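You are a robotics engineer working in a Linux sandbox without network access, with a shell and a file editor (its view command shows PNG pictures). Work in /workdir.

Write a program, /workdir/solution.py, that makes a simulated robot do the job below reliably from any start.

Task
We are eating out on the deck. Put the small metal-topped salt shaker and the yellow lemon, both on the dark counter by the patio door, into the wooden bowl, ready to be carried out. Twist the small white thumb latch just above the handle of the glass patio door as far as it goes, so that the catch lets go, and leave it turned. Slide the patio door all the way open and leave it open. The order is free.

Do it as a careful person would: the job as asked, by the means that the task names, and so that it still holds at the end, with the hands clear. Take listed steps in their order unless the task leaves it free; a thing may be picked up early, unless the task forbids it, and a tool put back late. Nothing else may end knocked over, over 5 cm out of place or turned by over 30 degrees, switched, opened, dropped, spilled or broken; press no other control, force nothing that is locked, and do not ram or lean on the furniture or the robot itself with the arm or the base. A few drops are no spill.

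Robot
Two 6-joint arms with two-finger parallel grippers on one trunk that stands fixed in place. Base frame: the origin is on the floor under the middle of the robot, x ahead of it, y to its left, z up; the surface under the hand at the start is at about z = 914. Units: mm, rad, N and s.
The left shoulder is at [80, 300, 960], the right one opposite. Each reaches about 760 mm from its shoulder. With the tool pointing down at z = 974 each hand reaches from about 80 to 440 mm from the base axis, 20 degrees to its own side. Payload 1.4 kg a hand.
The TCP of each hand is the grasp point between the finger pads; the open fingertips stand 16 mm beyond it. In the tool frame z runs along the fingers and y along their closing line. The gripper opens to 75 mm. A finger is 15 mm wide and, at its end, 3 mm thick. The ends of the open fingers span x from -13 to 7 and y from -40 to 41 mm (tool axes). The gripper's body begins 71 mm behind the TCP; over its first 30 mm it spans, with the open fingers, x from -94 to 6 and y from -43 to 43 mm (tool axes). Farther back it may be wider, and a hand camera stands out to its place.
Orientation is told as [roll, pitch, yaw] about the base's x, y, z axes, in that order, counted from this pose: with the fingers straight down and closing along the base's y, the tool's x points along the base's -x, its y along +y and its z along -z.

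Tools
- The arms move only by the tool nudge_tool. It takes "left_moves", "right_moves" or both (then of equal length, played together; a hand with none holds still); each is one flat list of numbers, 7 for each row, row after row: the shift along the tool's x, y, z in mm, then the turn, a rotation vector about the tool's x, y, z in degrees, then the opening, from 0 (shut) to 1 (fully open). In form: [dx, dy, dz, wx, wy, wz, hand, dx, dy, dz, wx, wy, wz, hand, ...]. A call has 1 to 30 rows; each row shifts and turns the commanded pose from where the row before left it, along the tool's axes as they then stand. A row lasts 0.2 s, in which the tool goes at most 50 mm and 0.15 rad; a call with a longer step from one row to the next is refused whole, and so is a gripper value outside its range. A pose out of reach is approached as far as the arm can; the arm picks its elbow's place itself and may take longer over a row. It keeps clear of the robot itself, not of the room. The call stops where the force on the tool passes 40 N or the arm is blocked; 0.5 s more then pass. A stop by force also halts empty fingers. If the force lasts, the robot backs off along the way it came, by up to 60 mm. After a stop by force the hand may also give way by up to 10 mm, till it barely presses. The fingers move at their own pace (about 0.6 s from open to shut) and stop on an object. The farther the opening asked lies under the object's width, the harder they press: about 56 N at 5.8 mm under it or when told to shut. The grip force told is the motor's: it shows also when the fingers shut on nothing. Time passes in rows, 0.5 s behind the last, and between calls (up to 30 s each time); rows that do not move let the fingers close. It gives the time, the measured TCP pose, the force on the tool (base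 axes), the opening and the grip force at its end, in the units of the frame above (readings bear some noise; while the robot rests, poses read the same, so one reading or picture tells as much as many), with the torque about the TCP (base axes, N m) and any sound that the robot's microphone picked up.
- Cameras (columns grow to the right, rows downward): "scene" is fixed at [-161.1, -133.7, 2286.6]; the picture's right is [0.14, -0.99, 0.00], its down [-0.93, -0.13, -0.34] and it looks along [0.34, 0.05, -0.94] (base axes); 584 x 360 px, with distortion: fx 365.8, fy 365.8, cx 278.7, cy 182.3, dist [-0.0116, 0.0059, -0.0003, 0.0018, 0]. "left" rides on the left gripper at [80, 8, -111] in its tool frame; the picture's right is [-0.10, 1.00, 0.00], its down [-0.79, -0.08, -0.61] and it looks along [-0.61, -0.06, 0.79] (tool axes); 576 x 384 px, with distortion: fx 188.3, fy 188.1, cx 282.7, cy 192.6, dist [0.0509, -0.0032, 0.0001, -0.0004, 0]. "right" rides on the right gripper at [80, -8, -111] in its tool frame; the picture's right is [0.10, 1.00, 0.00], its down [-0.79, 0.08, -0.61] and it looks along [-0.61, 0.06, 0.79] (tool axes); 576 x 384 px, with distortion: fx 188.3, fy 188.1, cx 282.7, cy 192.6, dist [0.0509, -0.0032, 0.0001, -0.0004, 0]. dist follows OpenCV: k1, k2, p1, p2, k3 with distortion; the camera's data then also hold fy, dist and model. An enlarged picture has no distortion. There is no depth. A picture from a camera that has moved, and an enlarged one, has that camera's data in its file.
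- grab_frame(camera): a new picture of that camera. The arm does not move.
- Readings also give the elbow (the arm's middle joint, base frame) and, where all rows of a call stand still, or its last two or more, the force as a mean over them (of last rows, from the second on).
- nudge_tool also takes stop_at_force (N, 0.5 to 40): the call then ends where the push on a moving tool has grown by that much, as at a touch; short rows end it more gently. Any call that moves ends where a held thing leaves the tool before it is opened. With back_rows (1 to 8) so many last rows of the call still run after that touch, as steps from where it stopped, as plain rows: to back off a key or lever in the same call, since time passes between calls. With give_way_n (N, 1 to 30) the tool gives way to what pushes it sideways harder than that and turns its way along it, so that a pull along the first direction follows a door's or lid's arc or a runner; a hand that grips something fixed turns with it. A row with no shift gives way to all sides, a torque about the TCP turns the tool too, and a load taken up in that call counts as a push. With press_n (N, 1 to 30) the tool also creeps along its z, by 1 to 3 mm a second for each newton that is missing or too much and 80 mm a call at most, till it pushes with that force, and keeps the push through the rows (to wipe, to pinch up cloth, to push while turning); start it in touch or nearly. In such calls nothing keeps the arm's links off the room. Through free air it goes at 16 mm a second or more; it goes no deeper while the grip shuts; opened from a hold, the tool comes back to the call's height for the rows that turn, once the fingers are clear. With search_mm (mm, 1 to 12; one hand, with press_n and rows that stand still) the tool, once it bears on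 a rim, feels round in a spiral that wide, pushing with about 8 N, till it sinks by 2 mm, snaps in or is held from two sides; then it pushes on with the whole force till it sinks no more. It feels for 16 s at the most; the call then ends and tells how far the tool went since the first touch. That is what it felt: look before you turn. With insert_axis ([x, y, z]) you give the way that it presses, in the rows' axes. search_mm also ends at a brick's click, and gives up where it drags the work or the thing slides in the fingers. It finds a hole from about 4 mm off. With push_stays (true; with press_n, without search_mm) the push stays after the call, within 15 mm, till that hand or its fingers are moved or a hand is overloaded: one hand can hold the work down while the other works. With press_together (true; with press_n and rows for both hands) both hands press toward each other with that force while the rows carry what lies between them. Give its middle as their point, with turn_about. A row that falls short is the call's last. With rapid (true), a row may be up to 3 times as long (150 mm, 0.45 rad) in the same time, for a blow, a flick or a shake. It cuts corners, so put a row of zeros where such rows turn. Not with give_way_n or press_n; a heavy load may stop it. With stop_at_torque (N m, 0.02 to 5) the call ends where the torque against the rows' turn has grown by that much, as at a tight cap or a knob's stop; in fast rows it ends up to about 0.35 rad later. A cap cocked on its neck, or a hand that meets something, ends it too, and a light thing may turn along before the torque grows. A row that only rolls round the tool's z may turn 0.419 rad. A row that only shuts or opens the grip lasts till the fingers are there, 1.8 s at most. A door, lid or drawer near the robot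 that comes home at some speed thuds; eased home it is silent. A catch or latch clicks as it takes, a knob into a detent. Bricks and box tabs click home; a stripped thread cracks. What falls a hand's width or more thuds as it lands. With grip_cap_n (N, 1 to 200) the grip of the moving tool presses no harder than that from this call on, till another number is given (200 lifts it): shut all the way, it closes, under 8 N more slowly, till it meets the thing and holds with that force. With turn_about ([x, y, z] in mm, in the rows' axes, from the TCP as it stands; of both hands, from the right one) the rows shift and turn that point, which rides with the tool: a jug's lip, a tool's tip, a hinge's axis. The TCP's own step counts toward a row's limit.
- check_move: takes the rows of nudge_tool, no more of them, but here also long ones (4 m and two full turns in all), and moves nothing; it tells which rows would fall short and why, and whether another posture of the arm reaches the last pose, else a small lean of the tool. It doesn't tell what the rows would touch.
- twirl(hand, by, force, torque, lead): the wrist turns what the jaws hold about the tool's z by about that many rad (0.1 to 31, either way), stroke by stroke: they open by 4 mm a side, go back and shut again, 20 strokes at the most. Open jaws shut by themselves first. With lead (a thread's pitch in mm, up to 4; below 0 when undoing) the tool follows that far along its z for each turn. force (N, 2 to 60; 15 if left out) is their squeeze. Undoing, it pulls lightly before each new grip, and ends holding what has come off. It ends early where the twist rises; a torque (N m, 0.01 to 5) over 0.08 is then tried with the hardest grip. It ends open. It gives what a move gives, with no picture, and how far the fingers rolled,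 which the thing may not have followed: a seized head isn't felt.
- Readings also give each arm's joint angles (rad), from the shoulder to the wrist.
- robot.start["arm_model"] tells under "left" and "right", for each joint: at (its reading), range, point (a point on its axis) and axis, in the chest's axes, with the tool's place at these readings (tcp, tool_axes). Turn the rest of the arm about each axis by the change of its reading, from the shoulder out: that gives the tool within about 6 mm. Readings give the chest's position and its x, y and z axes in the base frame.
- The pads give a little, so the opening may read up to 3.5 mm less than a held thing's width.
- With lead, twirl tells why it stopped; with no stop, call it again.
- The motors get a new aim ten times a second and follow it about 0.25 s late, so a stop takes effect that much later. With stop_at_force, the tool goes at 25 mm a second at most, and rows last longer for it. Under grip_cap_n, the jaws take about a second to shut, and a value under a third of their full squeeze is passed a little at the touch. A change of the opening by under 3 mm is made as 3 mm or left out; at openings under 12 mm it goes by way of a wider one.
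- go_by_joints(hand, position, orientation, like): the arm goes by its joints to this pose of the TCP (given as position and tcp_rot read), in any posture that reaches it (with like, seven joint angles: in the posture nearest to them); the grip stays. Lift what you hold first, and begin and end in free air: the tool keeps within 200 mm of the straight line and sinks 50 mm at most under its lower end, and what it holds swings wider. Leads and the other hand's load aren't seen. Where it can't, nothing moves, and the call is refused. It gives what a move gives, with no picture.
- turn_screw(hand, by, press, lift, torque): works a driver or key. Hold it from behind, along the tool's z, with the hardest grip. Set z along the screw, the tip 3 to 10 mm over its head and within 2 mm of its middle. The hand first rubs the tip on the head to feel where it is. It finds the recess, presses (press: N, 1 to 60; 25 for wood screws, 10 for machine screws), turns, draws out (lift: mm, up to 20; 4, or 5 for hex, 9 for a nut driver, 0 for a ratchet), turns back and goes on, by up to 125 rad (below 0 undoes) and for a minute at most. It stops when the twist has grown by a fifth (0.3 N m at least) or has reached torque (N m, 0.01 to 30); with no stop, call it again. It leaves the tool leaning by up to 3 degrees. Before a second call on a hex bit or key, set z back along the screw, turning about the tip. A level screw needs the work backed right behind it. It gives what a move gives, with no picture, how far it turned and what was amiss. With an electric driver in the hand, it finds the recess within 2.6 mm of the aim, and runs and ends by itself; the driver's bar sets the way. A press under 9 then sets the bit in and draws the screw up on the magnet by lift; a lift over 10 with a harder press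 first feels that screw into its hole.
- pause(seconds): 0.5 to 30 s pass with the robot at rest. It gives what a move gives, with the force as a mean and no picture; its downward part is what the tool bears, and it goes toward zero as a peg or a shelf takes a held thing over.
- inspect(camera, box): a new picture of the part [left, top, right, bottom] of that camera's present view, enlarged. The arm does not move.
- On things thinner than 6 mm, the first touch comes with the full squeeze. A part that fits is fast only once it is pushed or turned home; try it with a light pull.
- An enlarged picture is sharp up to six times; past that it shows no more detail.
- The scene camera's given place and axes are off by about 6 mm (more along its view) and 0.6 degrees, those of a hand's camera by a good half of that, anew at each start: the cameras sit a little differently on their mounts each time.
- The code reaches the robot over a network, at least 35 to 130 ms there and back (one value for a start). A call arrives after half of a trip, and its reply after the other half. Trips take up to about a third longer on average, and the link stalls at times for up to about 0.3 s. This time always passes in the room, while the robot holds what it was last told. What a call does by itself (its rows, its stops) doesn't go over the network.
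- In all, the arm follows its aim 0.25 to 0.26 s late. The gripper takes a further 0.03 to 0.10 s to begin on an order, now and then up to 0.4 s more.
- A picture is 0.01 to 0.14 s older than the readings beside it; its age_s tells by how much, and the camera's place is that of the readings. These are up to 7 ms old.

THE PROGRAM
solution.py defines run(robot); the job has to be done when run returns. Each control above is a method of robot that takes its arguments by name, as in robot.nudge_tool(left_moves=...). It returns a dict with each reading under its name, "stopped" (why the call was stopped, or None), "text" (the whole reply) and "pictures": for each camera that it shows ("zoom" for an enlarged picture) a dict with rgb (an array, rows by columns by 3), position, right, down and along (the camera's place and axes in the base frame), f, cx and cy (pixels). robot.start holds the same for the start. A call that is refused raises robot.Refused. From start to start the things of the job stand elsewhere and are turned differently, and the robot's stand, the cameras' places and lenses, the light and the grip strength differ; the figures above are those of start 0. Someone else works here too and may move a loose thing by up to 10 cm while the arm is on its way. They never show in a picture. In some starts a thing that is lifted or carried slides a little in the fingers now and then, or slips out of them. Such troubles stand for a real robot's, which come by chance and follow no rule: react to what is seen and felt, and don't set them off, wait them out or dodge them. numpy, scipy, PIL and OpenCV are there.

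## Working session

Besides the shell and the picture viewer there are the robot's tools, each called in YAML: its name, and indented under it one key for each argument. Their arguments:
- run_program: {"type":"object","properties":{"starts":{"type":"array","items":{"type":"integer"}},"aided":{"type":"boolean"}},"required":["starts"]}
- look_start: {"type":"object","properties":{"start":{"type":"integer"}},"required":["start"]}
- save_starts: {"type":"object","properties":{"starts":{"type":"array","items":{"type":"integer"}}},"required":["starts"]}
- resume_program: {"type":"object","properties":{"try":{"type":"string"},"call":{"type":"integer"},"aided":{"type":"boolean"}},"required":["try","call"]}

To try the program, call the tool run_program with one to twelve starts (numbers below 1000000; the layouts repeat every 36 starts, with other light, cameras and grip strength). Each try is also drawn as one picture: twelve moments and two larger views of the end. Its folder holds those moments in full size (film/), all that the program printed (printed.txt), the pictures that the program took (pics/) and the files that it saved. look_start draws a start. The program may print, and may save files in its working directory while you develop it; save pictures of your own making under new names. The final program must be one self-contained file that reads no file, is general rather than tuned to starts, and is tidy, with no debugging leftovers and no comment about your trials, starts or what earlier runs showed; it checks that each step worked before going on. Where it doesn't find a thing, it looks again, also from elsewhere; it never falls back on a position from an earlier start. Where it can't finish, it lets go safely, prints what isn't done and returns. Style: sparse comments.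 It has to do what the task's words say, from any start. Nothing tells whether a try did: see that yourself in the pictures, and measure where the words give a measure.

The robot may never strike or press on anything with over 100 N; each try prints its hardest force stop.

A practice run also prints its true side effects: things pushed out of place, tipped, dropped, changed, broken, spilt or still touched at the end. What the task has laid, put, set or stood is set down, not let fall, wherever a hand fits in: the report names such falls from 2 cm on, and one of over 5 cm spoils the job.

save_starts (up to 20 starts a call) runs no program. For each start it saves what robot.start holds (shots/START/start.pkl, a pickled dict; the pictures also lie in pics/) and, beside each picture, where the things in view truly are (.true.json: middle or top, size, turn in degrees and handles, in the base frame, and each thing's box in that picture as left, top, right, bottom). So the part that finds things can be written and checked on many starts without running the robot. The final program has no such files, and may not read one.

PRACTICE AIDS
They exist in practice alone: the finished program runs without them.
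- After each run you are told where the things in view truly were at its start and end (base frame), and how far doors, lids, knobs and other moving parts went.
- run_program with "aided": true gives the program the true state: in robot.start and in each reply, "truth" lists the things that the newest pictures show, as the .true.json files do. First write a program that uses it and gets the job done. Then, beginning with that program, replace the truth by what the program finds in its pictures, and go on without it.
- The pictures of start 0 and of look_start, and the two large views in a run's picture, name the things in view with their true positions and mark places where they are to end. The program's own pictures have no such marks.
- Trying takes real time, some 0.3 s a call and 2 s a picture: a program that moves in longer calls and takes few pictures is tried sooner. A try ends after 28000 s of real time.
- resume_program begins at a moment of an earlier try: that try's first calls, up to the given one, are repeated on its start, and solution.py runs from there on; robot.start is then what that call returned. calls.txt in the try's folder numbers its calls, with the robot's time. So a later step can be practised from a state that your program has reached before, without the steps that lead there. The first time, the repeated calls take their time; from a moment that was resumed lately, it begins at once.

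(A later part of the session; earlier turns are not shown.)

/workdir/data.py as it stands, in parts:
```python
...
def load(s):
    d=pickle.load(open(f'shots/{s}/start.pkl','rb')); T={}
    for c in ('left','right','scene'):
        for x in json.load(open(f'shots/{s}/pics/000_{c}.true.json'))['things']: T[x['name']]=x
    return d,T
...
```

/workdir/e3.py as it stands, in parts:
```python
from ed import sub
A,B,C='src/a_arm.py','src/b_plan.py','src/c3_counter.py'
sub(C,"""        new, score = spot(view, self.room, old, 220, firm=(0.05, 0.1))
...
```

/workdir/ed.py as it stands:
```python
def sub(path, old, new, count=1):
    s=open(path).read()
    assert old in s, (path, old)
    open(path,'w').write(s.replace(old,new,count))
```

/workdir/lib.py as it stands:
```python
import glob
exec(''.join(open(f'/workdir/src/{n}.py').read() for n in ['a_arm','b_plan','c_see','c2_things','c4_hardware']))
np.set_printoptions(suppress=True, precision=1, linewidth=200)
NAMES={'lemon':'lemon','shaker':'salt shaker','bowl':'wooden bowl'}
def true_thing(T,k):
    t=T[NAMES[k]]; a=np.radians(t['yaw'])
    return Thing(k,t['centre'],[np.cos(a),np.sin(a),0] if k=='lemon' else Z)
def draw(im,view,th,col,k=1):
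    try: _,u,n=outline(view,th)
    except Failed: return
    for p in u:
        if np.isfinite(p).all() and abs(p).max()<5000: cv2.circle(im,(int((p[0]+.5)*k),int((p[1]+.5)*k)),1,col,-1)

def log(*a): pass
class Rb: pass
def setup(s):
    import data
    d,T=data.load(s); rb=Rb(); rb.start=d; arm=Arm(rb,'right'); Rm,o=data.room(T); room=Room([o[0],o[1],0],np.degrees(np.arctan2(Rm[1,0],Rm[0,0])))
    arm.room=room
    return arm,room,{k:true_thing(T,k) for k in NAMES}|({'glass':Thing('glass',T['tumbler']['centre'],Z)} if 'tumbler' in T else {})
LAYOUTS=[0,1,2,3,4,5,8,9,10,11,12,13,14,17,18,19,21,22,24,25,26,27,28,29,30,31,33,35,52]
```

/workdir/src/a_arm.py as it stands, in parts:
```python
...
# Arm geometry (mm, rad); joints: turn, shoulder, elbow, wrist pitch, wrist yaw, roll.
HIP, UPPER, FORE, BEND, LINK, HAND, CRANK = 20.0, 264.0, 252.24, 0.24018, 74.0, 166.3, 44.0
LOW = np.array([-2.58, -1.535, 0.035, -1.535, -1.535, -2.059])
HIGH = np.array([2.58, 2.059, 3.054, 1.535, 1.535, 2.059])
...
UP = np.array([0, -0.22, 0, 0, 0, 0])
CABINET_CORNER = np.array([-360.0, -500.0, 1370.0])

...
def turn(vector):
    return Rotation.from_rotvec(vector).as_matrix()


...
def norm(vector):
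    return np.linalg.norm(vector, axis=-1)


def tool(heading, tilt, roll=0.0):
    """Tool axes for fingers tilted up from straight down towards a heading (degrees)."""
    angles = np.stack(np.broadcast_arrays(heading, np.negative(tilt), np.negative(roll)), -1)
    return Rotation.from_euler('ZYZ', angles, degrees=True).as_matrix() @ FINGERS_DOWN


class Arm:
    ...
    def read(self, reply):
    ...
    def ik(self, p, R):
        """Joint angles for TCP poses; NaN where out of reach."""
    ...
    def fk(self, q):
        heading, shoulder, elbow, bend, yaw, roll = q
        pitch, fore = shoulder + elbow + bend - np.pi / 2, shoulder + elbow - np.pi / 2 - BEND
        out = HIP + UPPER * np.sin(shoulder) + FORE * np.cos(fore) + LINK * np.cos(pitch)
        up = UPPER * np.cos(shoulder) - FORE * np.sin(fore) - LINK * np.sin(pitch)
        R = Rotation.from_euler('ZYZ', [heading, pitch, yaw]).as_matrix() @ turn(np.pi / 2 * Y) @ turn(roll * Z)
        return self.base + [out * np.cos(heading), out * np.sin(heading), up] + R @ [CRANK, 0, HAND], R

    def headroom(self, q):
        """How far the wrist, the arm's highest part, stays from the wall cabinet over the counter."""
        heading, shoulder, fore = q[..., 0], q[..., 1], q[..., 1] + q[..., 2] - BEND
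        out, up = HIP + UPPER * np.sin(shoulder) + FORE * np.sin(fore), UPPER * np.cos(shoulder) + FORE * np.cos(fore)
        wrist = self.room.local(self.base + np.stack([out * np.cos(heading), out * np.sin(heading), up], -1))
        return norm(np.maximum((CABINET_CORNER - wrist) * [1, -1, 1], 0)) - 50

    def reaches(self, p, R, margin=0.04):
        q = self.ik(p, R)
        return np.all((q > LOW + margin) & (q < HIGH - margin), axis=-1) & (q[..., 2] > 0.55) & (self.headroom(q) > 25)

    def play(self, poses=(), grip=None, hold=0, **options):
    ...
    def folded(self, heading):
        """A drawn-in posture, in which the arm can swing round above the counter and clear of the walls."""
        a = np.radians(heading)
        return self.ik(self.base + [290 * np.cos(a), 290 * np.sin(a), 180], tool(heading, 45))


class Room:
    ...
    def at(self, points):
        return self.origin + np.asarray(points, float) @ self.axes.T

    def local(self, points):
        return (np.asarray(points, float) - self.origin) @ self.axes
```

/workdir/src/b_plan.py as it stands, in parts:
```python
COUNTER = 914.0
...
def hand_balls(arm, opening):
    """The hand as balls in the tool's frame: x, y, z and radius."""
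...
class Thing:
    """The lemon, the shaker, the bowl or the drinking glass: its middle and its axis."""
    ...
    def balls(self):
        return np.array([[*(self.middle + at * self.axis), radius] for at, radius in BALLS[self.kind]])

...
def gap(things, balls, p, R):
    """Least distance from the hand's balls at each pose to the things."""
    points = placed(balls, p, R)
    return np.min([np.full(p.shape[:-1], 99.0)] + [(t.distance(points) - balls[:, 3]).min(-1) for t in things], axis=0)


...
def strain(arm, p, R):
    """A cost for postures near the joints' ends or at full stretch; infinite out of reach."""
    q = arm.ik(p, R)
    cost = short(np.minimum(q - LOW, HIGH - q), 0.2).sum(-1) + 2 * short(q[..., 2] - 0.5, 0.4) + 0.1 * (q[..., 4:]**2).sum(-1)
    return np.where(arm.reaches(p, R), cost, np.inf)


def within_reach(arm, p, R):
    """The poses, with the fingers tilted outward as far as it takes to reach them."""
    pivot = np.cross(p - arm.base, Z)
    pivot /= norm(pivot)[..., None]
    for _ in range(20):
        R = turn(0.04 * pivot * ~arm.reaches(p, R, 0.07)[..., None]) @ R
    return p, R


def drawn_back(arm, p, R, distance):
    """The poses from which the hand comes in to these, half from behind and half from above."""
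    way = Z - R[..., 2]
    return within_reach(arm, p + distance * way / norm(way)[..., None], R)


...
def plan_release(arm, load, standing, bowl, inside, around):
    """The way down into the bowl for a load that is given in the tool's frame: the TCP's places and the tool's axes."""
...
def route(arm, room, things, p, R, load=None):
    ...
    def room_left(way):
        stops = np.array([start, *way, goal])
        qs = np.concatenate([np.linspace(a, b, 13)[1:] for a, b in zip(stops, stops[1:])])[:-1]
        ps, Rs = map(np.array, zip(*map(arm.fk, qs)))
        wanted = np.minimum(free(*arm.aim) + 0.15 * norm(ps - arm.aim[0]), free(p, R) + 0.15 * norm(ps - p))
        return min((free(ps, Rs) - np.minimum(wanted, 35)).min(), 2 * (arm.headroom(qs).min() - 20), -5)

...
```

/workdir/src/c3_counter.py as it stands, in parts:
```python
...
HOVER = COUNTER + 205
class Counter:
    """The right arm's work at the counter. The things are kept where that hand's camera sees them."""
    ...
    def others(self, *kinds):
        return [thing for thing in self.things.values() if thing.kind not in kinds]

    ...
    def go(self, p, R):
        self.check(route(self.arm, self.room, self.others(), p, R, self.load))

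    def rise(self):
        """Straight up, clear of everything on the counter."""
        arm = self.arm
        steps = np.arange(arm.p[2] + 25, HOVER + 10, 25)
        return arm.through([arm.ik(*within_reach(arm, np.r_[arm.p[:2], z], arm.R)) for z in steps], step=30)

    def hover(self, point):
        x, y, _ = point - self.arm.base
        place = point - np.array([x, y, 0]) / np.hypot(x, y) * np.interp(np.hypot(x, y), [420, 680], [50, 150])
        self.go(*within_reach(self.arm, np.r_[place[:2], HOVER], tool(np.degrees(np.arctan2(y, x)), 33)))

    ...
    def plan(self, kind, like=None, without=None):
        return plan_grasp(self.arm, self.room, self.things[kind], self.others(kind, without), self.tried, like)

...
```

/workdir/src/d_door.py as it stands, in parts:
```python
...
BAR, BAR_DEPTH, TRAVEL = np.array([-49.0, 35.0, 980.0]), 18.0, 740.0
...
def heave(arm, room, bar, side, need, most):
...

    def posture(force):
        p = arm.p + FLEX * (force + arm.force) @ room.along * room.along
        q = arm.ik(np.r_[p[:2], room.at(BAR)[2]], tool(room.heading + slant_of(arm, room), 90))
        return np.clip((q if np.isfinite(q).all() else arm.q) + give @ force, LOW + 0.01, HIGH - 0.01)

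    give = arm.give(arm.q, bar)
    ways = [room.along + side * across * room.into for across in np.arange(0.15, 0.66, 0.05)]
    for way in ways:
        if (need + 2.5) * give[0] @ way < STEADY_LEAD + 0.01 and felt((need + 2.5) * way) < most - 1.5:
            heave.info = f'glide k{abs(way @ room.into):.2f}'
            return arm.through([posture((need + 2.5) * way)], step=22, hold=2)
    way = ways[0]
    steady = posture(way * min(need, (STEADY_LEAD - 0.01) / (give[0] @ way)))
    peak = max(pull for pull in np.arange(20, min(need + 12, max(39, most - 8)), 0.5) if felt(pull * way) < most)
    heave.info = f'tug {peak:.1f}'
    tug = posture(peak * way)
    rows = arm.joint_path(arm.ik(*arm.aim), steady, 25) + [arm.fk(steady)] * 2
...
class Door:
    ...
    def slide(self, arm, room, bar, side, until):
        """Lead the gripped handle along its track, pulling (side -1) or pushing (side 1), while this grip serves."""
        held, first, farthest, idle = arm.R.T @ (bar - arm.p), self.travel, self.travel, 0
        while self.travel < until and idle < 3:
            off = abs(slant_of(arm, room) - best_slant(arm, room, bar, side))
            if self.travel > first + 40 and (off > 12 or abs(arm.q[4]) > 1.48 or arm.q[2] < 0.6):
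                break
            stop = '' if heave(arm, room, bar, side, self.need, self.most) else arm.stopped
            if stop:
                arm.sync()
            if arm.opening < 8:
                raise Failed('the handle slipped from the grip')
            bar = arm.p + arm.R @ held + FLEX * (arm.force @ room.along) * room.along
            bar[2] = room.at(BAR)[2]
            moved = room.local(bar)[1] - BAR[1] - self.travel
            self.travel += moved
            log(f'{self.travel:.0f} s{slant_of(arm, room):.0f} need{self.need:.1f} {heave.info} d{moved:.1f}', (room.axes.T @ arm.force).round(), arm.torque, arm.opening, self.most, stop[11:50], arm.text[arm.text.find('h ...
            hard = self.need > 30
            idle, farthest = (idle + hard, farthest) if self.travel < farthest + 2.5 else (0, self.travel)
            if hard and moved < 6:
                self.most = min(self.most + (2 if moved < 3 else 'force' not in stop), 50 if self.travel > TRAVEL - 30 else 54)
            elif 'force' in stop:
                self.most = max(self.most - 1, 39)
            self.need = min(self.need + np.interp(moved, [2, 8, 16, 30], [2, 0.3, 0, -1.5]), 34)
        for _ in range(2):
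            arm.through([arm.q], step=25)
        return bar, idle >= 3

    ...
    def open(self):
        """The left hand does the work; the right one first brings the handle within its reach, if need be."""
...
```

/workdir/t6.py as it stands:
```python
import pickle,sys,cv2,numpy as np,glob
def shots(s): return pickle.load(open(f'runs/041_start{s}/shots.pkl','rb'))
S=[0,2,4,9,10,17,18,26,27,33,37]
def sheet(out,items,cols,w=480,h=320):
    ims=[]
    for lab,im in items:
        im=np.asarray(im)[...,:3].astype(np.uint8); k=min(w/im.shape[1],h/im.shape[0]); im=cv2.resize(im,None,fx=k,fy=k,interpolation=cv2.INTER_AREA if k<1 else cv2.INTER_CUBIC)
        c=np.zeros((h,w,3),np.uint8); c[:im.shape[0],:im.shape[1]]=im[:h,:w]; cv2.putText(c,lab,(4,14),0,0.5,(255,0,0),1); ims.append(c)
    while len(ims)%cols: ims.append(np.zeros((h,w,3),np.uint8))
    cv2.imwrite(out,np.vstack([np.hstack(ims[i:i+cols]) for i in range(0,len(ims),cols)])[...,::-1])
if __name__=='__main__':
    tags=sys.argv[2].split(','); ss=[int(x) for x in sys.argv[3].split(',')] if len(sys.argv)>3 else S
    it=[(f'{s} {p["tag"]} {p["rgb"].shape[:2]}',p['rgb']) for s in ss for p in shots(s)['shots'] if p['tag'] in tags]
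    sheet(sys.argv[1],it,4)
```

```bash
cd /workdir && ls runs/052_start173; cat runs/052_start173/printed.txt | head; grep -l heard runs/052*/log.txt; grep -h heard runs/052*/log.txt | head; for s in 171 174 175 177 179 180 185 160; do echo == $s; grep -v STOP runs/052_start$s/log.txt | tail -7 | cut -c1-110; done; tail -12 runs/052_start173/calls.txt | cut -c1-200
```

```text
calls.txt
film
film.png
log.txt
pics
printed.txt
shots.pkl
solution.py
t 411.5 stops 54
== 171
  510 733 s53 need34.0 tug 38.5 d7.1 [ 2. -0.  0.] [-0.   0.1  0.3] 17.5 46.0 row 11 (left hand): the arm was 
  513 741 s51 need34.0 tug 38.5 d7.1 [ 2.  1. -0.] [-0.1  0.1  0.1] 17.2 46.0 row 11 (left hand): the force on
  517 744 s48 need34.0 tug 38.5 d3.9 [1. 1. 0.] [-0.   0.   0.1] 17.5 45.0 row 11 (left hand): the arm was blo
  520 744 s48 need34.0 tug 38.5 d-0.3 [ 1. -1.  2.] [-0.2  0.2  0. ] 17.2 46.0 row 10 (left hand): the force o
  523 744 s46 need34.0 tug 39.5 d-0.2 [ 1. -2.  0.] [-0.1  0.1 -0.1] 17.2 48.0 row 10 (left hand): the force o
  526 745 s46 need34.0 glide k0.50 d1.1 [ 3.  2. -1.] [ 0.1 -0.  -0. ] 17.2 50.0 row 7 (left hand): the force 
  527 end 744.9633568270648
== 174
  428 731 s66 need34.0 tug 35.0 d7.8 [ 1. -1. -0.] [ 0.3 -0.1  0. ] 17.4 41.0 row 10 (left hand): the arm was 
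  432 738 s65 need34.0 tug 35.0 d7.1 [-0. -1. -0.] [0.2 0.  0.1] 17.4 41.0 row 10 (left hand): the arm was blo
  435 741 s63 need34.0 tug 35.0 d2.8 [-2. -1.  1.] [-0.   0.  -0.1] 17.5 41.0 row 10 (left hand): the arm was 
  438 741 s63 need34.0 tug 37.0 d0.7 [ 1. -1.  1.] [-0.2  0.1 -0.2] 17.5 43.0 row 10 (left hand): the force on
  442 741 s62 need34.0 tug 38.5 d-0.2 [-3. -2. -0.] [ 0.3 -0.2 -0.5] 17.5 45.0 row 10 (left hand): the arm was
  445 741 s61 need34.0 tug 38.5 d0.4 [ 1. -1.  1.] [ 0.1 -0.  -0.2] 17.5 47.0 row 9 (left hand): the force on 
  447 end 741.3920411508623
== 175
  457 729 s63 need34.0 tug 34.0 d7.9 [2. 0. 2.] [ 0.2 -0.  -0.1] 17.2 40.0 row 10 (left hand): the arm was blo
  460 736 s62 need34.0 tug 34.0 d6.6 [-2. -1.  0.] [ 0.2 -0.1 -0.1] 17.2 40.0 row 10 (left hand): the arm was 
  463 741 s62 need34.0 tug 34.0 d5.0 [ 2.  1. -0.] [ 0.4 -0.2 -0.6] 17.2 40.0 row 10 (left hand): the arm was 
  466 739 s62 need34.0 tug 35.0 d-1.6 [-6. -3. -0.] [ 0.3 -0.2 -0.4] 17.2 41.0 row 9 (left hand): the force on
  469 741 s61 need34.0 tug 37.5 d1.6 [2. 1. 1.] [ 0.1  0.  -0.4] 17.3 43.0 row 10 (left hand): the force on th
  472 740 s60 need34.0 tug 38.5 d-1.1 [-3. -2. -0.] [ 0.  -0.  -0.2] 17.3 45.0 row 9 (left hand): the force on
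  474 end 739.8003078917511
== 177
  652 738 s29 need34.0 tug 38.5 d-0.1 [-0. -1.  1.] [ 0.1 -0.   0.2] 17.6 47 row 12 (left hand): the force on 
  660 bar 0 16.7 [-34.8 772.4 985.2] [-35.  772.6 980. ] -0.0
  667 bar 44.0 17.8 [-40.6 783.2 980.6] [-40.1 785.  980. ] 43.0
  670 738 s40 need34.0 tug 40.5 d0.5 [4. 1. 0.] [0.  0.1 0.2] 17.8 49 row 11 (left hand): the force on the to 
  673 737 s39 need34.0 tug 41.5 d-1.1 [-2. -2.  1.] [-0.1  0.  -0.2] 17.8 50 row 11 (left hand): the force on 
  677 737 s38 need34.0 tug 41.5 d0.3 [-2. -1. -1.] [ 0.1 -0.1  0.1] 17.8 50 row 11 (left hand): the force on t
  678 end 737.3103545331782
== 179
  294 742 s63 need31.3 tug 34.5 d2.8 [ 1.  0. -0.] [ 0.1 -0.  -0.2] 17.5 41.0 row 6 (left hand): the arm was b
  297 742 s62 need33.0 tug 37.0 d-0.3 [-0. -1.  1.] [ 0.1  0.  -0.2] 17.5 43.0 row 9 (left hand): the force on
  300 743 s62 need34.0 tug 38.5 d1.3 [2. 2. 0.] [-0.1  0.1 -0.4] 17.5 45.0 row 9 (left hand): the force on the
  303 742 s62 need34.0 tug 38.5 d-1.6 [-1. -2.  0.] [ 0.1 -0.1 -0.1] 17.5 47.0 row 8 (left hand): the force on
  306 742 s62 need34.0 glide k0.40 d0.1 [-1. -0.  1.] [0.  0.  0.1] 17.5 49.0 row 8 (left hand): the force on 
  309 742 s62 need34.0 glide k0.40 d0.5 [ 1. -0. -0.] [0.  0.1 0.2] 17.5 50 row 8 (left hand): the force on th
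  310 end 742.369997432115
== 180
  363 744 s58 need31.5 tug 35.0 d-0.2 [0. 0. 0.] [ 0.2 -0.2 -0.5] 17.5 41.0 row 11 (left hand): the force on t
  372 bar 0 16.8 [ 13.6 777.6 984.9] [ 13.4 779.3 980. ] -2.0
  379 bar 70.0 17.3 [  0.5 793.  977.9] [  1.5 795.1 980. ] 69.0
  383 744 s68 need33.5 tug 37.0 d-0.3 [ 2.  0. -0.] [ 0.   0.  -0.2] 17.3 43.0 row 10 (left hand): the force o
  386 742 s67 need34.0 tug 38.5 d-2.2 [-9. -3. -0.] [ 0.2 -0.3 -0.6] 17.3 45.0 row 10 (left hand): the force o
  389 744 s66 need34.0 tug 38.5 d2.1 [-1. -0.  1.] [ 0.2 -0.1 -0.2] 17.3 47.0 row 10 (left hand): the force on
  391 end 743.8643570652646
== 185
  501 736 s48 need34.0 tug 38.0 d-0.4 [-2. -2.  2.] [-0.3  0.3 -0. ] 16.0 44.0 row 10 (left hand): the force o
  510 bar 0 17.7 [-37.6 766.4 984.6] [-38.1 771.2 980. ] -2.0
  517 bar 60.0 17.7 [-48.3 780.6 976.9] [-47.3 782.7 980. ] 59.0
  521 734 s57 need34.0 tug 38.5 d-2.5 [-1. -1.  0.] [ 0.  -0.  -0.4] 16.3 46.0 row 10 (left hand): the force o
  524 735 s56 need34.0 tug 39.5 d1.6 [8. 3. 0.] [-0.   0.  -0.2] 16.3 48.0 row 11 (left hand): the force on th
  527 734 s56 need34.0 glide k0.50 d-1.2 [-1. -0. -0.] [ 0.  -0.  -0.1] 16.3 50.0 row 7 (left hand): the force
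  529 end 734.1036434997743
== 160
  747 738 s52 need34.0 glide k0.50 d1.5 [2. 1. 0.] [-0.   0.1  0.1] 17.2 50 row 7 (left hand): the force on th
  750 738 s52 need34.0 glide k0.50 d-0.1 [ 1. -0. -0.] [-0.   0.1  0.1] 17.2 50 row 7 (left hand): the force o
  752 742 s52 need34.0 glide k0.50 d4.7 [ -3. -29.   2.] [0.9 1.4 0.8] 17.2 50  
  754 742 s49 need34.0 glide k0.45 d0.0 [ 0. -1.  0.] [-0.   0.  -0.2] 16.9 50 row 3 (left hand): the arm was 
  756 743 s49 need34.0 glide k0.50 d0.4 [ 1. -0.  1.] [-0.   0.1  0. ] 16.9 50 row 7 (left hand): the force on
  759 743 s48 need34.0 glide k0.50 d0.4 [-0. -0. -0.] [0.  0.1 0. ] 16.9 50 row 8 (left hand): the force on th
  761 end 743.1703794627094
251 397.4 s nudge_tool
252 398.2 s go_by_joints
253 400.3 s nudge_tool
254 401.1 s go_by_joints
255 401.9 s nudge_tool
256 402.7 s nudge_tool
257 404.1 s nudge_tool
258 405.3 s nudge_tool
259 406.5 s nudge_tool
260 409.9 s nudge_tool
261 410.7 s nudge_tool
262 411.5 s nudge_tool
```

```bash
cd /workdir && python3 - <<'EOF'
from ed import sub
sub('src/d_door.py',"""    for way in ways:
        if (need + 2.5)""","""    for way in ways:
        if most < 46 and (need + 2.5)""")
sub('src/d_door.py',"""            hard = self.need > 30
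            idle, farthest = (idle + hard, farthest) if self.travel < farthest + 2.5 else (0, self.travel)
            if hard and moved < 6:
                self.most = min(self.most + (2 if moved < 3 else 'force' not in stop), 50 if self.travel > TRAVEL - 30 else 54)
""","""            idle, farthest = (idle + (self.most > 46), farthest) if self.travel < farthest + 2.5 else (0, self.travel)
            if self.need > 30 and moved < 6:
                self.most = min(self.most + (3 if moved < 3 else 'force' not in stop), 53)
""")
EOF
cat t31.py t33.py; grep -n "STOP\|TROUBLE\|room" runs/052_start160/log.txt | head -30; grep -n -B3 "STOP right" runs/052_start185/log.txt | head -30
```

```text
from lib import *
exec(open('src/c3_counter.py').read())
for s in LAYOUTS:
    arm,room,things=setup(s); out=[]
    def through(qs,**k):
        qs=[arm.ik(*arm.aim),*qs]; h=999
        for a,b in zip(qs,qs[1:]): h=min(h,arm.headroom(np.linspace(a,b,20)).min())
        arm.aim=arm.fk(qs[-1]); arm.p,arm.R=arm.aim; out.append(f'{h:.0f}/{len(qs)-1}/t{np.degrees(np.arccos(-arm.R[2,2])):.0f}'); return True
    arm.through=through
    c=Counter(None,arm,room); c.things=things
    arm.through([arm.folded(room.heading+10)]); arm.through([arm.folded(room.heading-100)])
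    for kind in ('lemon','shaker'):
        c.hover(things['bowl'].middle)
        x, y, _ = things['bowl'].middle - arm.base
        R = tool(np.degrees(np.arctan2(y, x)), 28, 90)
        c.go(*within_reach(arm, np.r_[things['bowl'].middle[:2], HOVER] - 35 * R[:, 0], R))
        c.hover(things[kind].middle)
        p,R,cost=c.plan(kind); c.go(*drawn_back(arm,p,R,70)); arm.through([arm.ik(p,R)]); c.rise(); out.append(f'c{cost:.1f} |')
    for x, y in ((-250, -450), (-250, -620), (-480, -650), (-480, -480)): c.hover(room.at([x,y,COUNTER]))
    print(s,' '.join(out))
from lib import *
exec(open('src/c3_counter.py').read())
exec(open('t29.py').read().split('arm,room,things=setup(0)')[1].split("arm.through=through")[0])
arm,room,things=setup(1024); print(room.origin)
true=room; room=arm.room=Room([692.6,-80.5,0],-0.74)
def through(qs,**k):
    qs=[arm.ik(*arm.aim),*qs]; print('n postures',len(qs)); row=0
    for a,b in zip(qs,qs[1:]):
        for pose in arm.joint_path(a,b,40):
            row+=1; q=arm.ik(*pose); L=true.local(links(arm,q))
            if SHOW: print(row,L[1].round(),L[2].round(),L[3].round(),L[4].round(),q.round(2),arm.headroom(q).round())
    arm.aim=arm.fk(qs[-1]); return True
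arm.through=through
c=Counter(None,arm,room); c.things=things
things['lemon']=Thing('lemon',[459.1,-746.7,973],[1,0,0]); things['shaker'].middle[:]=[450.1,-660.1,988.5]; things['bowl'].middle[:]=[231.1,-687.2,1000]
things['glass']=Thing('glass',[346,-928,990],Z)
SHOW=False; c.hover(things['bowl'].middle); c.hover(things['lemon'].middle); SHOW=True
p,R,cost=c.plan('lemon'); print(p,cost); c.go(*drawn_back(arm,p,R,70))
1:    7 room [692.6 -80.5  -0. ] -0.7400000000000001 0.7620189
17:   23 STOP right stopped in row 7 (right hand): the arm was blocked (forearm on something outside); the com
18:   23 TROUBLE the hand was stopped: stopped in row 7 (right hand): the arm was blocked (forearm on something outside); the commanded pose is now the measured one
46:   49 TROUBLE a pose is out of reach
61:   69 STOP right stopped in row 4 (right hand): the force on the tool passed its limit at 40 N (the reading
62:   69 TROUBLE the hand was stopped: stopped in row 4 (right hand): the force on the tool passed its limit at 40 N (the readings are from after the stop); the commanded pose is now the measured one
77:   86 STOP right stopped in row 4 (right hand): the force on the tool passed its limit at 40 N (the reading
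78:   86 TROUBLE the hand was stopped: stopped in row 4 (right hand): the force on the tool passed its limit at 40 N (the readings are from after the stop); the commanded pose is now the measured one
94:  102 STOP right stopped in row 4 (right hand): the force on the tool passed its limit at 40 N (the reading
95:  102 TROUBLE the hand was stopped: stopped in row 4 (right hand): the force on the tool passed its limit at 40 N (the readings are from after the stop); the commanded pose is now the measured one
111:  119 STOP right stopped in row 4 (right hand): the arm was blocked; the commanded pose is now the measured
112:  119 TROUBLE the hand was stopped: stopped in row 4 (right hand): the arm was blocked; the commanded pose is now the measured one
128:  136 STOP right stopped in row 6 (right hand): the arm was blocked; the commanded pose is now the measured
129:  136 TROUBLE the hand was stopped: stopped in row 6 (right hand): the arm was blocked; the commanded pose is now the measured one
145:  153 STOP right stopped in row 5 (right hand): the arm was blocked; the commanded pose is now the measured
146:  153 TROUBLE the hand was stopped: stopped in row 5 (right hand): the arm was blocked; the commanded pose is now the measured one
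174:  183 STOP right stopped in row 8 (right hand): the arm was blocked; the commanded pose is now the measured
175:  183 TROUBLE the hand was stopped: stopped in row 8 (right hand): the arm was blocked; the commanded pose is now the measured one
176:  184 STOP right stopped in row 3 (right hand): the arm was blocked; the commanded pose is now the measured
177:  184 TROUBLE the hand was stopped: stopped in row 3 (right hand): the arm was blocked; the commanded pose is now the measured one
199:  207 STOP right stopped in row 4 (right hand): the arm was blocked; the commanded pose is now the measured
200:  207 TROUBLE the hand was stopped: stopped in row 4 (right hand): the arm was blocked; the commanded pose is now the measured one
215:  224 STOP right stopped in row 6 (right hand): the arm was blocked; the commanded pose is now the measured
216:  224 TROUBLE the hand was stopped: stopped in row 6 (right hand): the arm was blocked; the commanded pose is now the measured one
242:  298 STOP left stopped in row 6 (left hand): the arm was blocked (hand on something outside); the command
244:  301 STOP left stopped in row 9 (left hand): the force on the tool passed its limit at 40 N (the readings
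246:  304 STOP left stopped in row 10 (left hand): the arm was blocked (hand on something outside); the comman
248:  308 STOP left stopped in row 10 (left hand): the arm was blocked (hand on something outside); the comman
250:  311 STOP left stopped in row 9 (left hand): the force on the tool passed its limit at 40 N (the readings
252:  314 STOP left stopped in row 9 (left hand): the force on the tool passed its limit at 40 N (the readings
58-   64   settle [-2.   2.2 -3. ] [-2.  9. -3. -0.  1. -3.] [-3.  8.  1.  0. -2. -1.]
59-   65   settle [2.8 0.9 1.8] [-4. 14. -2. -0.  0. -4.] [-1. -2. -6.  0.  0. -0.]
60-   69 gripped 37.4 [-2.1  0.3  6.5] [-2.   1.3 -0.6]
61:   73 STOP right stopped in row 7 (right hand): the arm was blocked; the commanded pose is now the measured
62-   73 TROUBLE the hand was stopped: stopped in row 7 (right hand): the arm was blocked; the commanded pose is now the measured one
63:   74 STOP right stopped in row 3 (right hand): the arm was blocked; the commanded pose is now the measured
```

```bash
cd /workdir && python3 - <<'EOF'
from ed import sub
sub('src/a_arm.py',"CABINET_CORNER = np.array([-360.0, -500.0, 1370.0])","CABINET_CORNER, HEADROOM = np.array([-380.0, -480.0, 1370.0]), 25")
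sub('src/a_arm.py','''        """How far the wrist, the arm's highest part, stays from the wall cabinet over the counter."""
        heading, shoulder, fore = q[..., 0], q[..., 1], q[..., 1] + q[..., 2] - BEND
        out, up = HIP + UPPER * np.sin(shoulder) + FORE * np.sin(fore), UPPER * np.cos(shoulder) + FORE * np.cos(fore)
        wrist = self.room.local(self.base + np.stack([out * np.cos(heading), out * np.sin(heading), up], -1))
        return norm(np.maximum((CABINET_CORNER - wrist) * [1, -1, 1], 0)) - 50

    def reaches(self, p, R, margin=0.04):
        q = self.ik(p, R)
        return np.all((q > LOW + margin) & (q < HIGH - margin), axis=-1) & (q[..., 2] > 0.55) & (self.headroom(q) > 25)
''','''        """How far the wrist's two motors, the arm's highest parts, stay from the wall cabinet over the counter."""
        def along(angle):
            return np.stack([np.sin(angle) * np.cos(q[..., 0]), np.sin(angle) * np.sin(q[..., 0]), np.cos(angle)], -1)

        shoulder, elbow, wrist = np.moveaxis(np.cumsum(q[..., 1:4], -1), -1, 0)
        first = self.base + HIP * along(0 * shoulder + np.pi / 2) + UPPER * along(shoulder) + FORE * along(elbow - BEND)
        motors = self.room.local([first, first + LINK * along(wrist) + MOTOR * along(wrist - np.pi / 2)])
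        return norm(np.maximum((CABINET_CORNER - motors) * [1, -1, 1], 0)).min(0) - 45

    def reaches(self, p, R, margin=0.04):
        q = self.ik(p, R)
        return np.all((q > LOW + margin) & (q < HIGH - margin), axis=-1) & (q[..., 2] > 0.55)
''')
sub('src/a_arm.py',"HIP, UPPER, FORE, BEND, LINK, HAND, CRANK = 20.0, 264.0, 252.24, 0.24018, 74.0, 166.3, 44.0","HIP, UPPER, FORE, BEND, LINK, MOTOR, HAND, CRANK = 20.0, 264.0, 252.24, 0.24018, 74.0, 72.0, 166.3, 44.0")
sub('src/b_plan.py',"    return np.where(arm.reaches(p, R), cost, np.inf)","    return np.where(arm.reaches(p, R) & (arm.headroom(q) > HEADROOM), cost, np.inf)")
sub('src/b_plan.py','''    """The poses, with the fingers tilted outward as far as it takes to reach them."""
    pivot = np.cross(p - arm.base, Z)
    pivot /= norm(pivot)[..., None]
    for _ in range(20):
        R = turn(0.04 * pivot * ~arm.reaches(p, R, 0.07)[..., None]) @ R
    return p, R
''','''    """The poses, with the fingers tilted outward as far as it takes to reach them, and low enough for the cabinet."""
    pivot = np.cross(p - arm.base, Z)
    pivot /= norm(pivot)[..., None]
    for _ in range(30):
        reached, cramped = arm.reaches(p, R, 0.07), arm.headroom(arm.ik(p, R)) < HEADROOM
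        if np.all(reached & ~cramped):
            break
        p, R = p - 5 * Z * cramped[..., None], turn(0.04 * pivot * ~reached[..., None]) @ R
    return p, R
''')
sub('src/b_plan.py',"2 * (arm.headroom(qs).min() - 20), -5)","2 * (arm.headroom(qs).min() - HEADROOM), -5)")
EOF
cat t29.py | head -30
cat > t37.py <<'EOF'
from lib import *
import sys
exec(open('src/c3_counter.py').read())
S=[int(x) for x in sys.argv[1:]] or LAYOUTS
from multiprocessing import Pool
def one(s):
    arm,room,things=setup(s); out=[]; arm.opening=75
    rng=np.random.default_rng(s)
    def through(qs,**k):
        qs=[arm.ik(*arm.aim),*qs]; Q=np.concatenate([np.linspace(a,b,20) for a,b in zip(qs,qs[1:])] or [qs]); h=arm.headroom(Q).min()
        ps,Rs=map(np.array,zip(*map(arm.fk,Q))); balls=np.vstack([hand_balls(arm,arm.opening),*([c.load.balls()] if c.load else [])])
        g=gap(c.others(),balls,ps,Rs); 
        arm.aim=arm.fk(qs[-1]); arm.p,arm.R=arm.aim; arm.q=qs[-1]
        out.append((tag[0],h,g.min(),len(qs)-1,arm.p[2],np.degrees(np.arccos(-arm.R[2,2])))); return True
    arm.through=through; tag=['']
    c=Counter(None,arm,room); c.things=things
    tag[0]='fold'; arm.through([arm.folded(room.heading+10)]); arm.through([arm.folded(room.heading-100)])
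    for kind in ('lemon','shaker'):
        tag[0]='hb'; c.hover(things['bowl'].middle)
        x, y, _ = things['bowl'].middle - arm.base
        R = tool(np.degrees(np.arctan2(y, x)), 28, 90)
        tag[0]='top'; c.go(*within_reach(arm, np.r_[things['bowl'].middle[:2], HOVER] - 35 * R[:, 0], R))
        tag[0]='h'+kind[0]; c.hover(things[kind].middle)
        tag[0]='pre'; p,R,cost=c.plan(kind); c.go(*drawn_back(arm,p,R,70)); tag[0]='in'; th=things.pop(kind); arm.through([arm.ik(p,R)])
        arm.opening=57 if kind=='lemon' else 38; c.load=Thing(kind,R.T@(th.middle-p),R.T@th.axis)
        tag[0]='rise'; c.rise(); tag[0]='carry'; c.hover(things['bowl'].middle)
        places,R=plan_release(arm,c.load,kind=='shaker',things['bowl'],[],c.others('bowl'))
        tag[0]='over'; c.go(*within_reach(arm, np.r_[places[0][:2], max(places[0][2] + 75, HOVER - 15)], R)); c.load=None; arm.opening=75
    tag[0]='search'
    for x, y in ((-250, -450), (-250, -620), (-480, -650), (-480, -480)): c.hover(room.at([x,y,COUNTER]))
    return f'{s} '+' '.join(f'{t}:h{h:.0f}/g{g:.0f}/n{n}/z{z:.0f}/t{tl:.0f}' for t,h,g,n,z,tl in out if h<20 or (g<20 and t not in ('in','pre','rise')) or (z<1100 and t not in ('in','pre')))
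with Pool(2) as P: print('\n'.join(P.map(one,S)))
EOF
python3 t37.py
```

```text
from lib import *
exec(open('src/c3_counter.py').read())
arm,room,things=setup(0)
def links(arm,q):
    heading, shoulder, elbow, bend, yaw, roll = q
    pitch, fore = shoulder + elbow + bend - np.pi / 2, shoulder + elbow - np.pi / 2 - BEND
    d=np.array([np.cos(heading),np.sin(heading),0])
    s=arm.base+HIP*d; e=s+UPPER*(np.sin(shoulder)*d+np.cos(shoulder)*Z); w=e+FORE*(np.cos(fore)*d-np.sin(fore)*Z); k=w+LINK*(np.cos(pitch)*d-np.sin(pitch)*Z)
    return np.array([s,e,w,k,arm.fk(q)[0]])
def through(qs,**k):
    qs=[arm.ik(*arm.aim),*qs]; print('n postures',len(qs)); row=0
    for a,b in zip(qs,qs[1:]):
        for pose in arm.joint_path(a,b,40):
            row+=1; q=arm.ik(*pose); L=room.local(links(arm,q))
            cam=room.local(pose[0]+pose[1]@[80,-8,-118])
            if SHOW: print(row,L[1].round(),L[2].round(),L[3].round(),L[4].round(),'cam',cam.round(),q.round(2))
    arm.aim=arm.fk(qs[-1]); return True
arm.through=through
c=Counter(None,arm,room); c.things=things
SHOW=False
c.hover(things['bowl'].middle)
x, y, _ = things['bowl'].middle - arm.base
R = tool(np.degrees(np.arctan2(y, x)), 28, 90)
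c.go(*within_reach(arm, np.r_[things['bowl'].middle[:2], HOVER] - 35 * R[:, 0], R))
SHOW=True
c.hover(things['lemon'].middle)
print(room.origin,room.heading)
0 fold:h101/g9/n1/z1140/t45 hl:h22/g34/n1/z1074/t35 hs:h23/g50/n1/z1099/t33 rise:h25/g99/n6/z1097/t30 carry:h8/g50/n3/z1119/t33 search:h26/g77/n2/z1074/t33
1 fold:h110/g10/n1/z1140/t45 hl:h27/g31/n1/z1074/t33 rise:h25/g23/n7/z1100/t46 hs:h23/g50/n1/z1099/t33 rise:h28/g63/n6/z1087/t28 carry:h19/g24/n1/z1119/t33 search:h26/g64/n2/z1079/t35
2 hl:h28/g48/n1/z1094/t42 search:h30/g90/n2/z1094/t42
3 fold:h154/g12/n1/z1140/t45 hl:h26/g47/n1/z1099/t44 search:h30/g86/n2/z1094/t42
4 hl:h30/g32/n1/z1074/t35 search:h26/g82/n2/z1079/t35
5 fold:h110/g19/n1/z1140/t45 hl:h24/g36/n1/z1079/t38 carry:h16/g58/n2/z1119/t33 over:h23/g65/n1/z1094/t29 hs:h21/g69/n3/z1099/t33 rise:h26/g69/n6/z1097/t39 carry:h14/g16/n2/z1119/t33 over:h26/g46/n2/z1099/t30 search:h15/g65/n3/z1119/t33 search:h26/g36/n2/z1079/t35
8 fold:h111/g5/n1/z1140/t45 hl:h27/g31/n1/z1074/t33 search:h26/g72/n2/z1079/t35
9 hl:h26/g47/n1/z1094/t35 rise:h26/g57/n6/z1097/t39 carry:h19/g37/n2/z1119/t33 search:h26/g75/n2/z1094/t38
10 hl:h28/g40/n1/z1084/t33 rise:h30/g39/n7/z1095/t45 rise:h25/g99/n6/z1097/t34 carry:h12/g37/n2/z1119/t33 search:h26/g86/n2/z1079/t35
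11 hl:h24/g42/n1/z1084/t40 carry:h20/g43/n2/z1109/t33 over:h25/g58/n2/z1094/t35 over:h25/g32/n1/z1099/t35 search:h19/g65/n3/z1119/t33 search:h26/g36/n2/z1079/t35
12 hl:h25/g60/n2/z1084/t38 search:h26/g38/n2/z1079/t35
13 hl:h28/g48/n1/z1094/t35 search:h30/g85/n2/z1094/t42
14 fold:h156/g17/n1/z1140/t45 hl:h28/g48/n1/z1094/t35 search:h30/g65/n2/z1094/t42
17 
18 fold:h111/g5/n1/z1140/t45 hl:h24/g38/n1/z1084/t40 hs:h19/g46/n2/z1094/t33 rise:h26/g51/n6/z1087/t39 carry:h11/g25/n1/z1119/t33 search:h26/g44/n2/z1079/t35
19 fold:h155/g13/n1/z1140/t45 hl:h29/g45/n1/z1094/t42 rise:h29/g53/n6/z1097/t46 search:h30/g63/n2/z1094/t42
21 fold:h139/g13/n1/z1140/t45 hl:h26/g48/n1/z1094/t40 hs:h28/g50/n1/z1094/t33 carry:h18/g44/n3/z1119/t33 search:h26/g57/n2/z1094/t38
22 fold:h107/g-5/n1/z1140/t45 hl:h28/g48/n1/z1094/t42 carry:h14/g69/n2/z1119/t33 search:h30/g71/n2/z1094/t42
24 fold:h114/g11/n1/z1140/t45 hl:h24/g35/n1/z1079/t38 carry:h17/g62/n2/z1119/t33 rise:h25/g72/n6/z1097/t37 carry:h10/g16/n2/z1119/t33 search:h26/g37/n2/z1079/t35
25 hl:h28/g49/n1/z1094/t38 rise:h29/g46/n6/z1097/t41 search:h30/g82/n2/z1094/t42
26 fold:h13/g98/n1/z1140/t45 hl:h26/g32/n1/z1074/t33 rise:h25/g23/n7/z1075/t36 carry:h17/g48/n3/z1119/t33 search:h24/g99/n2/z1074/t33
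27 hl:h25/g35/n1/z1079/t33 hs:h28/g45/n1/z1094/t33 rise:h25/g71/n6/z1077/t35 carry:h18/g24/n1/z1119/t33 search:h26/g88/n2/z1079/t35
28 hl:h26/g36/n1/z1079/t35 hs:h28/g46/n1/z1094/t33 rise:h26/g99/n6/z1097/t39 carry:h15/g15/n2/z1119/t33 search:h27/g99/n2/z1084/t35
29 fold:h86/g-5/n1/z1140/t45 hb:h27/g60/n1/z1099/t33 hl:h26/g31/n2/z1074/t33 carry:h13/g46/n2/z1099/t33 over:h25/g55/n1/z1079/t26 hb:h25/g53/n1/z1099/t33 carry:h21/g32/n3/z1099/t33 over:h25/g32/n1/z1094/t32 search:h11/g57/n1/z1114/t33 search:h26/g31/n2/z1074/t33
30 fold:h126/g19/n1/z1140/t45 hl:h25/g60/n2/z1089/t40 rise:h26/g99/n6/z1097/t39 carry:h15/g15/n2/z1119/t33 search:h27/g86/n2/z1084/t35
31 hl:h28/g46/n1/z1094/t35 hs:h24/g49/n1/z1099/t33 rise:h28/g99/n6/z1097/t43 search:h26/g99/n2/z1094/t38
33 hl:h28/g45/n1/z1094/t40 search:h30/g99/n2/z1094/t42
35 hl:h29/g31/n2/z1074/t35 hs:h21/g60/n2/z1094/t33 rise:h25/g46/n6/z1077/t35 carry:h7/g22/n1/z1119/t33 search:h26/g46/n2/z1074/t33
52 fold:h116/g14/n1/z1140/t45 hl:h24/g35/n1/z1079/t38 hs:h20/g60/n2/z1094/t33 search:h26/g37/n2/z1079/t35
```

```bash
cd /workdir && sed -n 1,64p runs/052_start160/log.txt | cut -c1-220; cat runs/052_start170/printed.txt | tail -20 | cut -c1-200
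```

```text
    7 room [692.6 -80.5  -0. ] -0.7400000000000001 0.7620189
   10 pic 0 zoom
   10 overlook 10 [('bowl', array([ 252., -650.,  970.]), array([0., 0., 1.]), np.float64(0.99)), ('lemon', array([ 475., -706.,  942.]), array([1., 0., 0.]), np.float64(0.97)), ('shaker', array([ 478., -622.,  958.]), a
   13 pic 1 right
   13 glance bowl [ 232.9 -692.3  994.7] [0. 0. 1.] 0.98 [-18.8 -42.5  25.2]
   13    also lemon [ 459.6 -743.1  967.7] 0.96 [3.6 5.4 0. ]
   13    also shaker [ 447.3 -652.2  983.2] 0.58 [-12.3  12.   -0. ]
   17 pic 2 right
   17 top [-14.2  -2.7 -11.2] 0.90
   17 in bowl lemon 0
   17 in bowl shaker 370
   20 pic 3 right
   20 glance lemon [ 459.1 -746.7  973. ] [1. 0. 0.] 0.96 [-0.5 -3.5  5.3]
   20    also bowl [ 231.1 -687.2 1000. ] 0.49 [-1.8  5.2  0.1]
   20    also shaker [ 450.1 -660.1  988.5] 0.39 [-9.5  4.1 -0. ]
   20 plan lemon [ 451.6 -748.6  975.1] 22.6
   23 STOP right stopped in row 7 (right hand): the arm was blocked (forearm on something outside); the com
   23 TROUBLE the hand was stopped: stopped in row 7 (right hand): the arm was blocked (forearm on something outside); the commanded pose is now the measured one
   27 pic 4 zoom
   27 overlook 10 [('bowl', array([ 252., -650.,  970.]), array([0., 0., 1.]), np.float64(1.0)), ('lemon', array([ 475., -706.,  942.]), array([ 1., -0.,  0.]), np.float64(0.97)), ('shaker', array([ 478., -622.,  958.]),
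   31 pic 5 right
   31 glance bowl [ 231.6 -693.6  994.3] [0. 0. 1.] 0.99 [-20.  -44.   24.7]
   31    also lemon [ 458.2 -744.7  967.3] 1.00 [3.3 5.4 0. ]
   31    also shaker [ 446.1 -653.5  982.8] 0.54 [-12.3  12.1  -0. ]
   34 pic 6 right
   34 top [-13.8  -1.8 -11.5] 0.89
   34 in bowl lemon 0
   34 in bowl shaker 649
   34    lies [-85.3 -51.6  -3.5] [0. 0. 1.]
   38 pic 7 right
   38 glance lemon [ 457.8 -749.4  971.7] [1. 0. 0.] 0.96 [-0.3 -4.6  4.4]
   38    also bowl [ 229.7 -691.8  998.7] 0.47 [-1.9  1.8  0. ]
   38 plan lemon [ 450.5 -751.7  974. ] 20.9
   42 pic 8 right
   42 sight lemon [ 451.  -754.5  960.8] [1. 0. 0.] 0.95 [ -6.8  -5.1 -10.8]
   42 plan lemon [ 444.1 -756.3  961.1] 16.2
   44   settle [ -0.6 -10.1   3.3] [  3. -32.  50.   2.   4. -19.] [ -2. -25.  39.  30.   1. -26.]
   45   settle [-15.3 -21.   -9.4] [  1. -28.  45.  16.   3. -22.] [  9. -73. 203. -51. -14. -19.]
   46   settle [ -6.8 -18.7  -0.4] [  7. -50.  50. -20.  -7. -36.] [ -0. -61. 135.  -2.   3. -17.]
   46   settle [-13.4 -23.8  -4.5] [  7. -50.  50. -21.  -5. -48.] [ -0. -48. 142.   5.   3.  -9.]
   46 pic 9 right
   46 sight lemon [ 467.4 -757.   957.2] [1. 0. 0.] 1.00 [15.6 -2.8 -3.1]
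   47   settle [ -3.3 -14.8  -0.3] [  3. -49.  50.  -8.  -1. -29.] [  3. -47.  98.   6.  -3. -26.]
   48   settle [-12.4 -19.2  -4.7] [  5. -50.  50.  -4.  -3. -47.] [  2. -34. 108.   1.  -4. -11.]
   49   settle [-15.1 -21.4  -6.6] [  7. -50.  50.  -3.  -6. -54.] [  2. -34. 124.  -6.  -3.   0.]
   49 TROUBLE a pose is out of reach
   57 pic 10 zoom
   57 overlook 10 [('bowl', array([ 252., -649.,  970.]), array([0., 0., 1.]), np.float64(0.99)), ('lemon', array([ 483., -717.,  942.]), array([1. , 0.1, 0. ]), np.float64(0.99)), ('glass', array([ 368., -883.,  960.]),
   60 pic 11 right
   60 glance bowl [ 232.2 -693.4  994.2] [0. 0. 1.] 0.96 [-19.3 -43.9  24.6]
   60    also lemon [ 469.5 -756.4  967.1] 1.00 [ 6.   4.5 -0. ]
   64 pic 12 right
   64 top [-14.4  -1.8 -11.3] 0.89
   64 in bowl lemon 0
   64 in bowl shaker 663
   64    lies [-86.5 -47.9  -3.5] [0. 0. 1.]
   67 pic 13 right
   67 glance lemon [ 471.2 -766.3  966. ] [1.  0.2 0. ] 0.98 [ 1.7 -9.9 -1.1]
   67    also bowl [ 231.2 -701.3  993.1] 0.42 [-1.1 -7.9  0. ]
   67 plan lemon [ 463.3 -767.4  966.8] 13.6
   69 STOP right stopped in row 4 (right hand): the force on the tool passed its limit at 40 N (the reading
   69 TROUBLE the hand was stopped: stopped in row 4 (right hand): the force on the tool passed its limit at 40 N (the readings are from after the stop); the commanded pose is now the measured one
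   73 pic 14 zoom
   73 overlook 10 [('bowl', array([ 252., -650.,  970.]), array([0., 0., 1.]), np.float64(0.99)), ('lemon', array([ 483., -717.,  942.]), array([1. , 0.1, 0. ]), np.float64(0.99)), ('glass', array([ 368., -883.,  960.]),
Trying again: the bowl is nowhere to be seen.
Trying again: the bowl is nowhere to be seen.
Trying again: the bowl is nowhere to be seen.
Trying again: the bowl is nowhere to be seen.
Trying again: the bowl is nowhere to be seen.
Trying again: the bowl is nowhere to be seen.
Trying again: the bowl is nowhere to be seen.
The lemon and the shaker are not both in the bowl: a pose is out of reach.
The door is not unlatched and fully open: a pose is out of reach.
t 273.2 stops 0
```

```bash
cd /workdir && cat shm.py; grep -n "in bowl" runs/052_start1{71,74,85}/log.txt | head -30; grep -B4 "in bowl lemon" runs/052_start185/log.txt | grep pic; python3 shm.py 052_160:2,6 052_185:2,8,14 052_171:2,8,14
```

```text
import sys,pickle
from t6 import sheet
it=[]
for a in sys.argv[1:]:
    r,idx=a.split(':'); d=pickle.load(open(f'runs/{r[:3]}_start{r[4:]}/shots.pkl','rb'))
    it+=[(r+' '+d[i]['tag'],d[i]['rgb']) for i in eval(f'[{idx}]')]
sheet('v/a.png',it,3,480,320)
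runs/052_start171/log.txt:10:   14 in bowl lemon 0
runs/052_start171/log.txt:11:   14 in bowl shaker 37
runs/052_start171/log.txt:40:   47 in bowl lemon 3505
runs/052_start171/log.txt:42:   47 in bowl shaker 80
runs/052_start171/log.txt:73:   85 in bowl lemon 3242
runs/052_start171/log.txt:75:   85 in bowl shaker 2947
runs/052_start174/log.txt:10:   17 in bowl lemon 0
runs/052_start174/log.txt:11:   17 in bowl shaker 33
runs/052_start174/log.txt:43:   56 in bowl lemon 5349
runs/052_start174/log.txt:45:   56 in bowl shaker 53
runs/052_start174/log.txt:77:   96 in bowl lemon 6073
runs/052_start174/log.txt:79:   96 in bowl shaker 1674
runs/052_start185/log.txt:10:   16 in bowl lemon 0
runs/052_start185/log.txt:11:   16 in bowl shaker 116
runs/052_start185/log.txt:43:   54 in bowl lemon 3522
runs/052_start185/log.txt:45:   54 in bowl shaker 160
runs/052_start185/log.txt:78:   96 in bowl lemon 2548
runs/052_start185/log.txt:80:   96 in bowl shaker 2591
   16 pic 2 right
   54 pic 8 right
   96 pic 14 right
```

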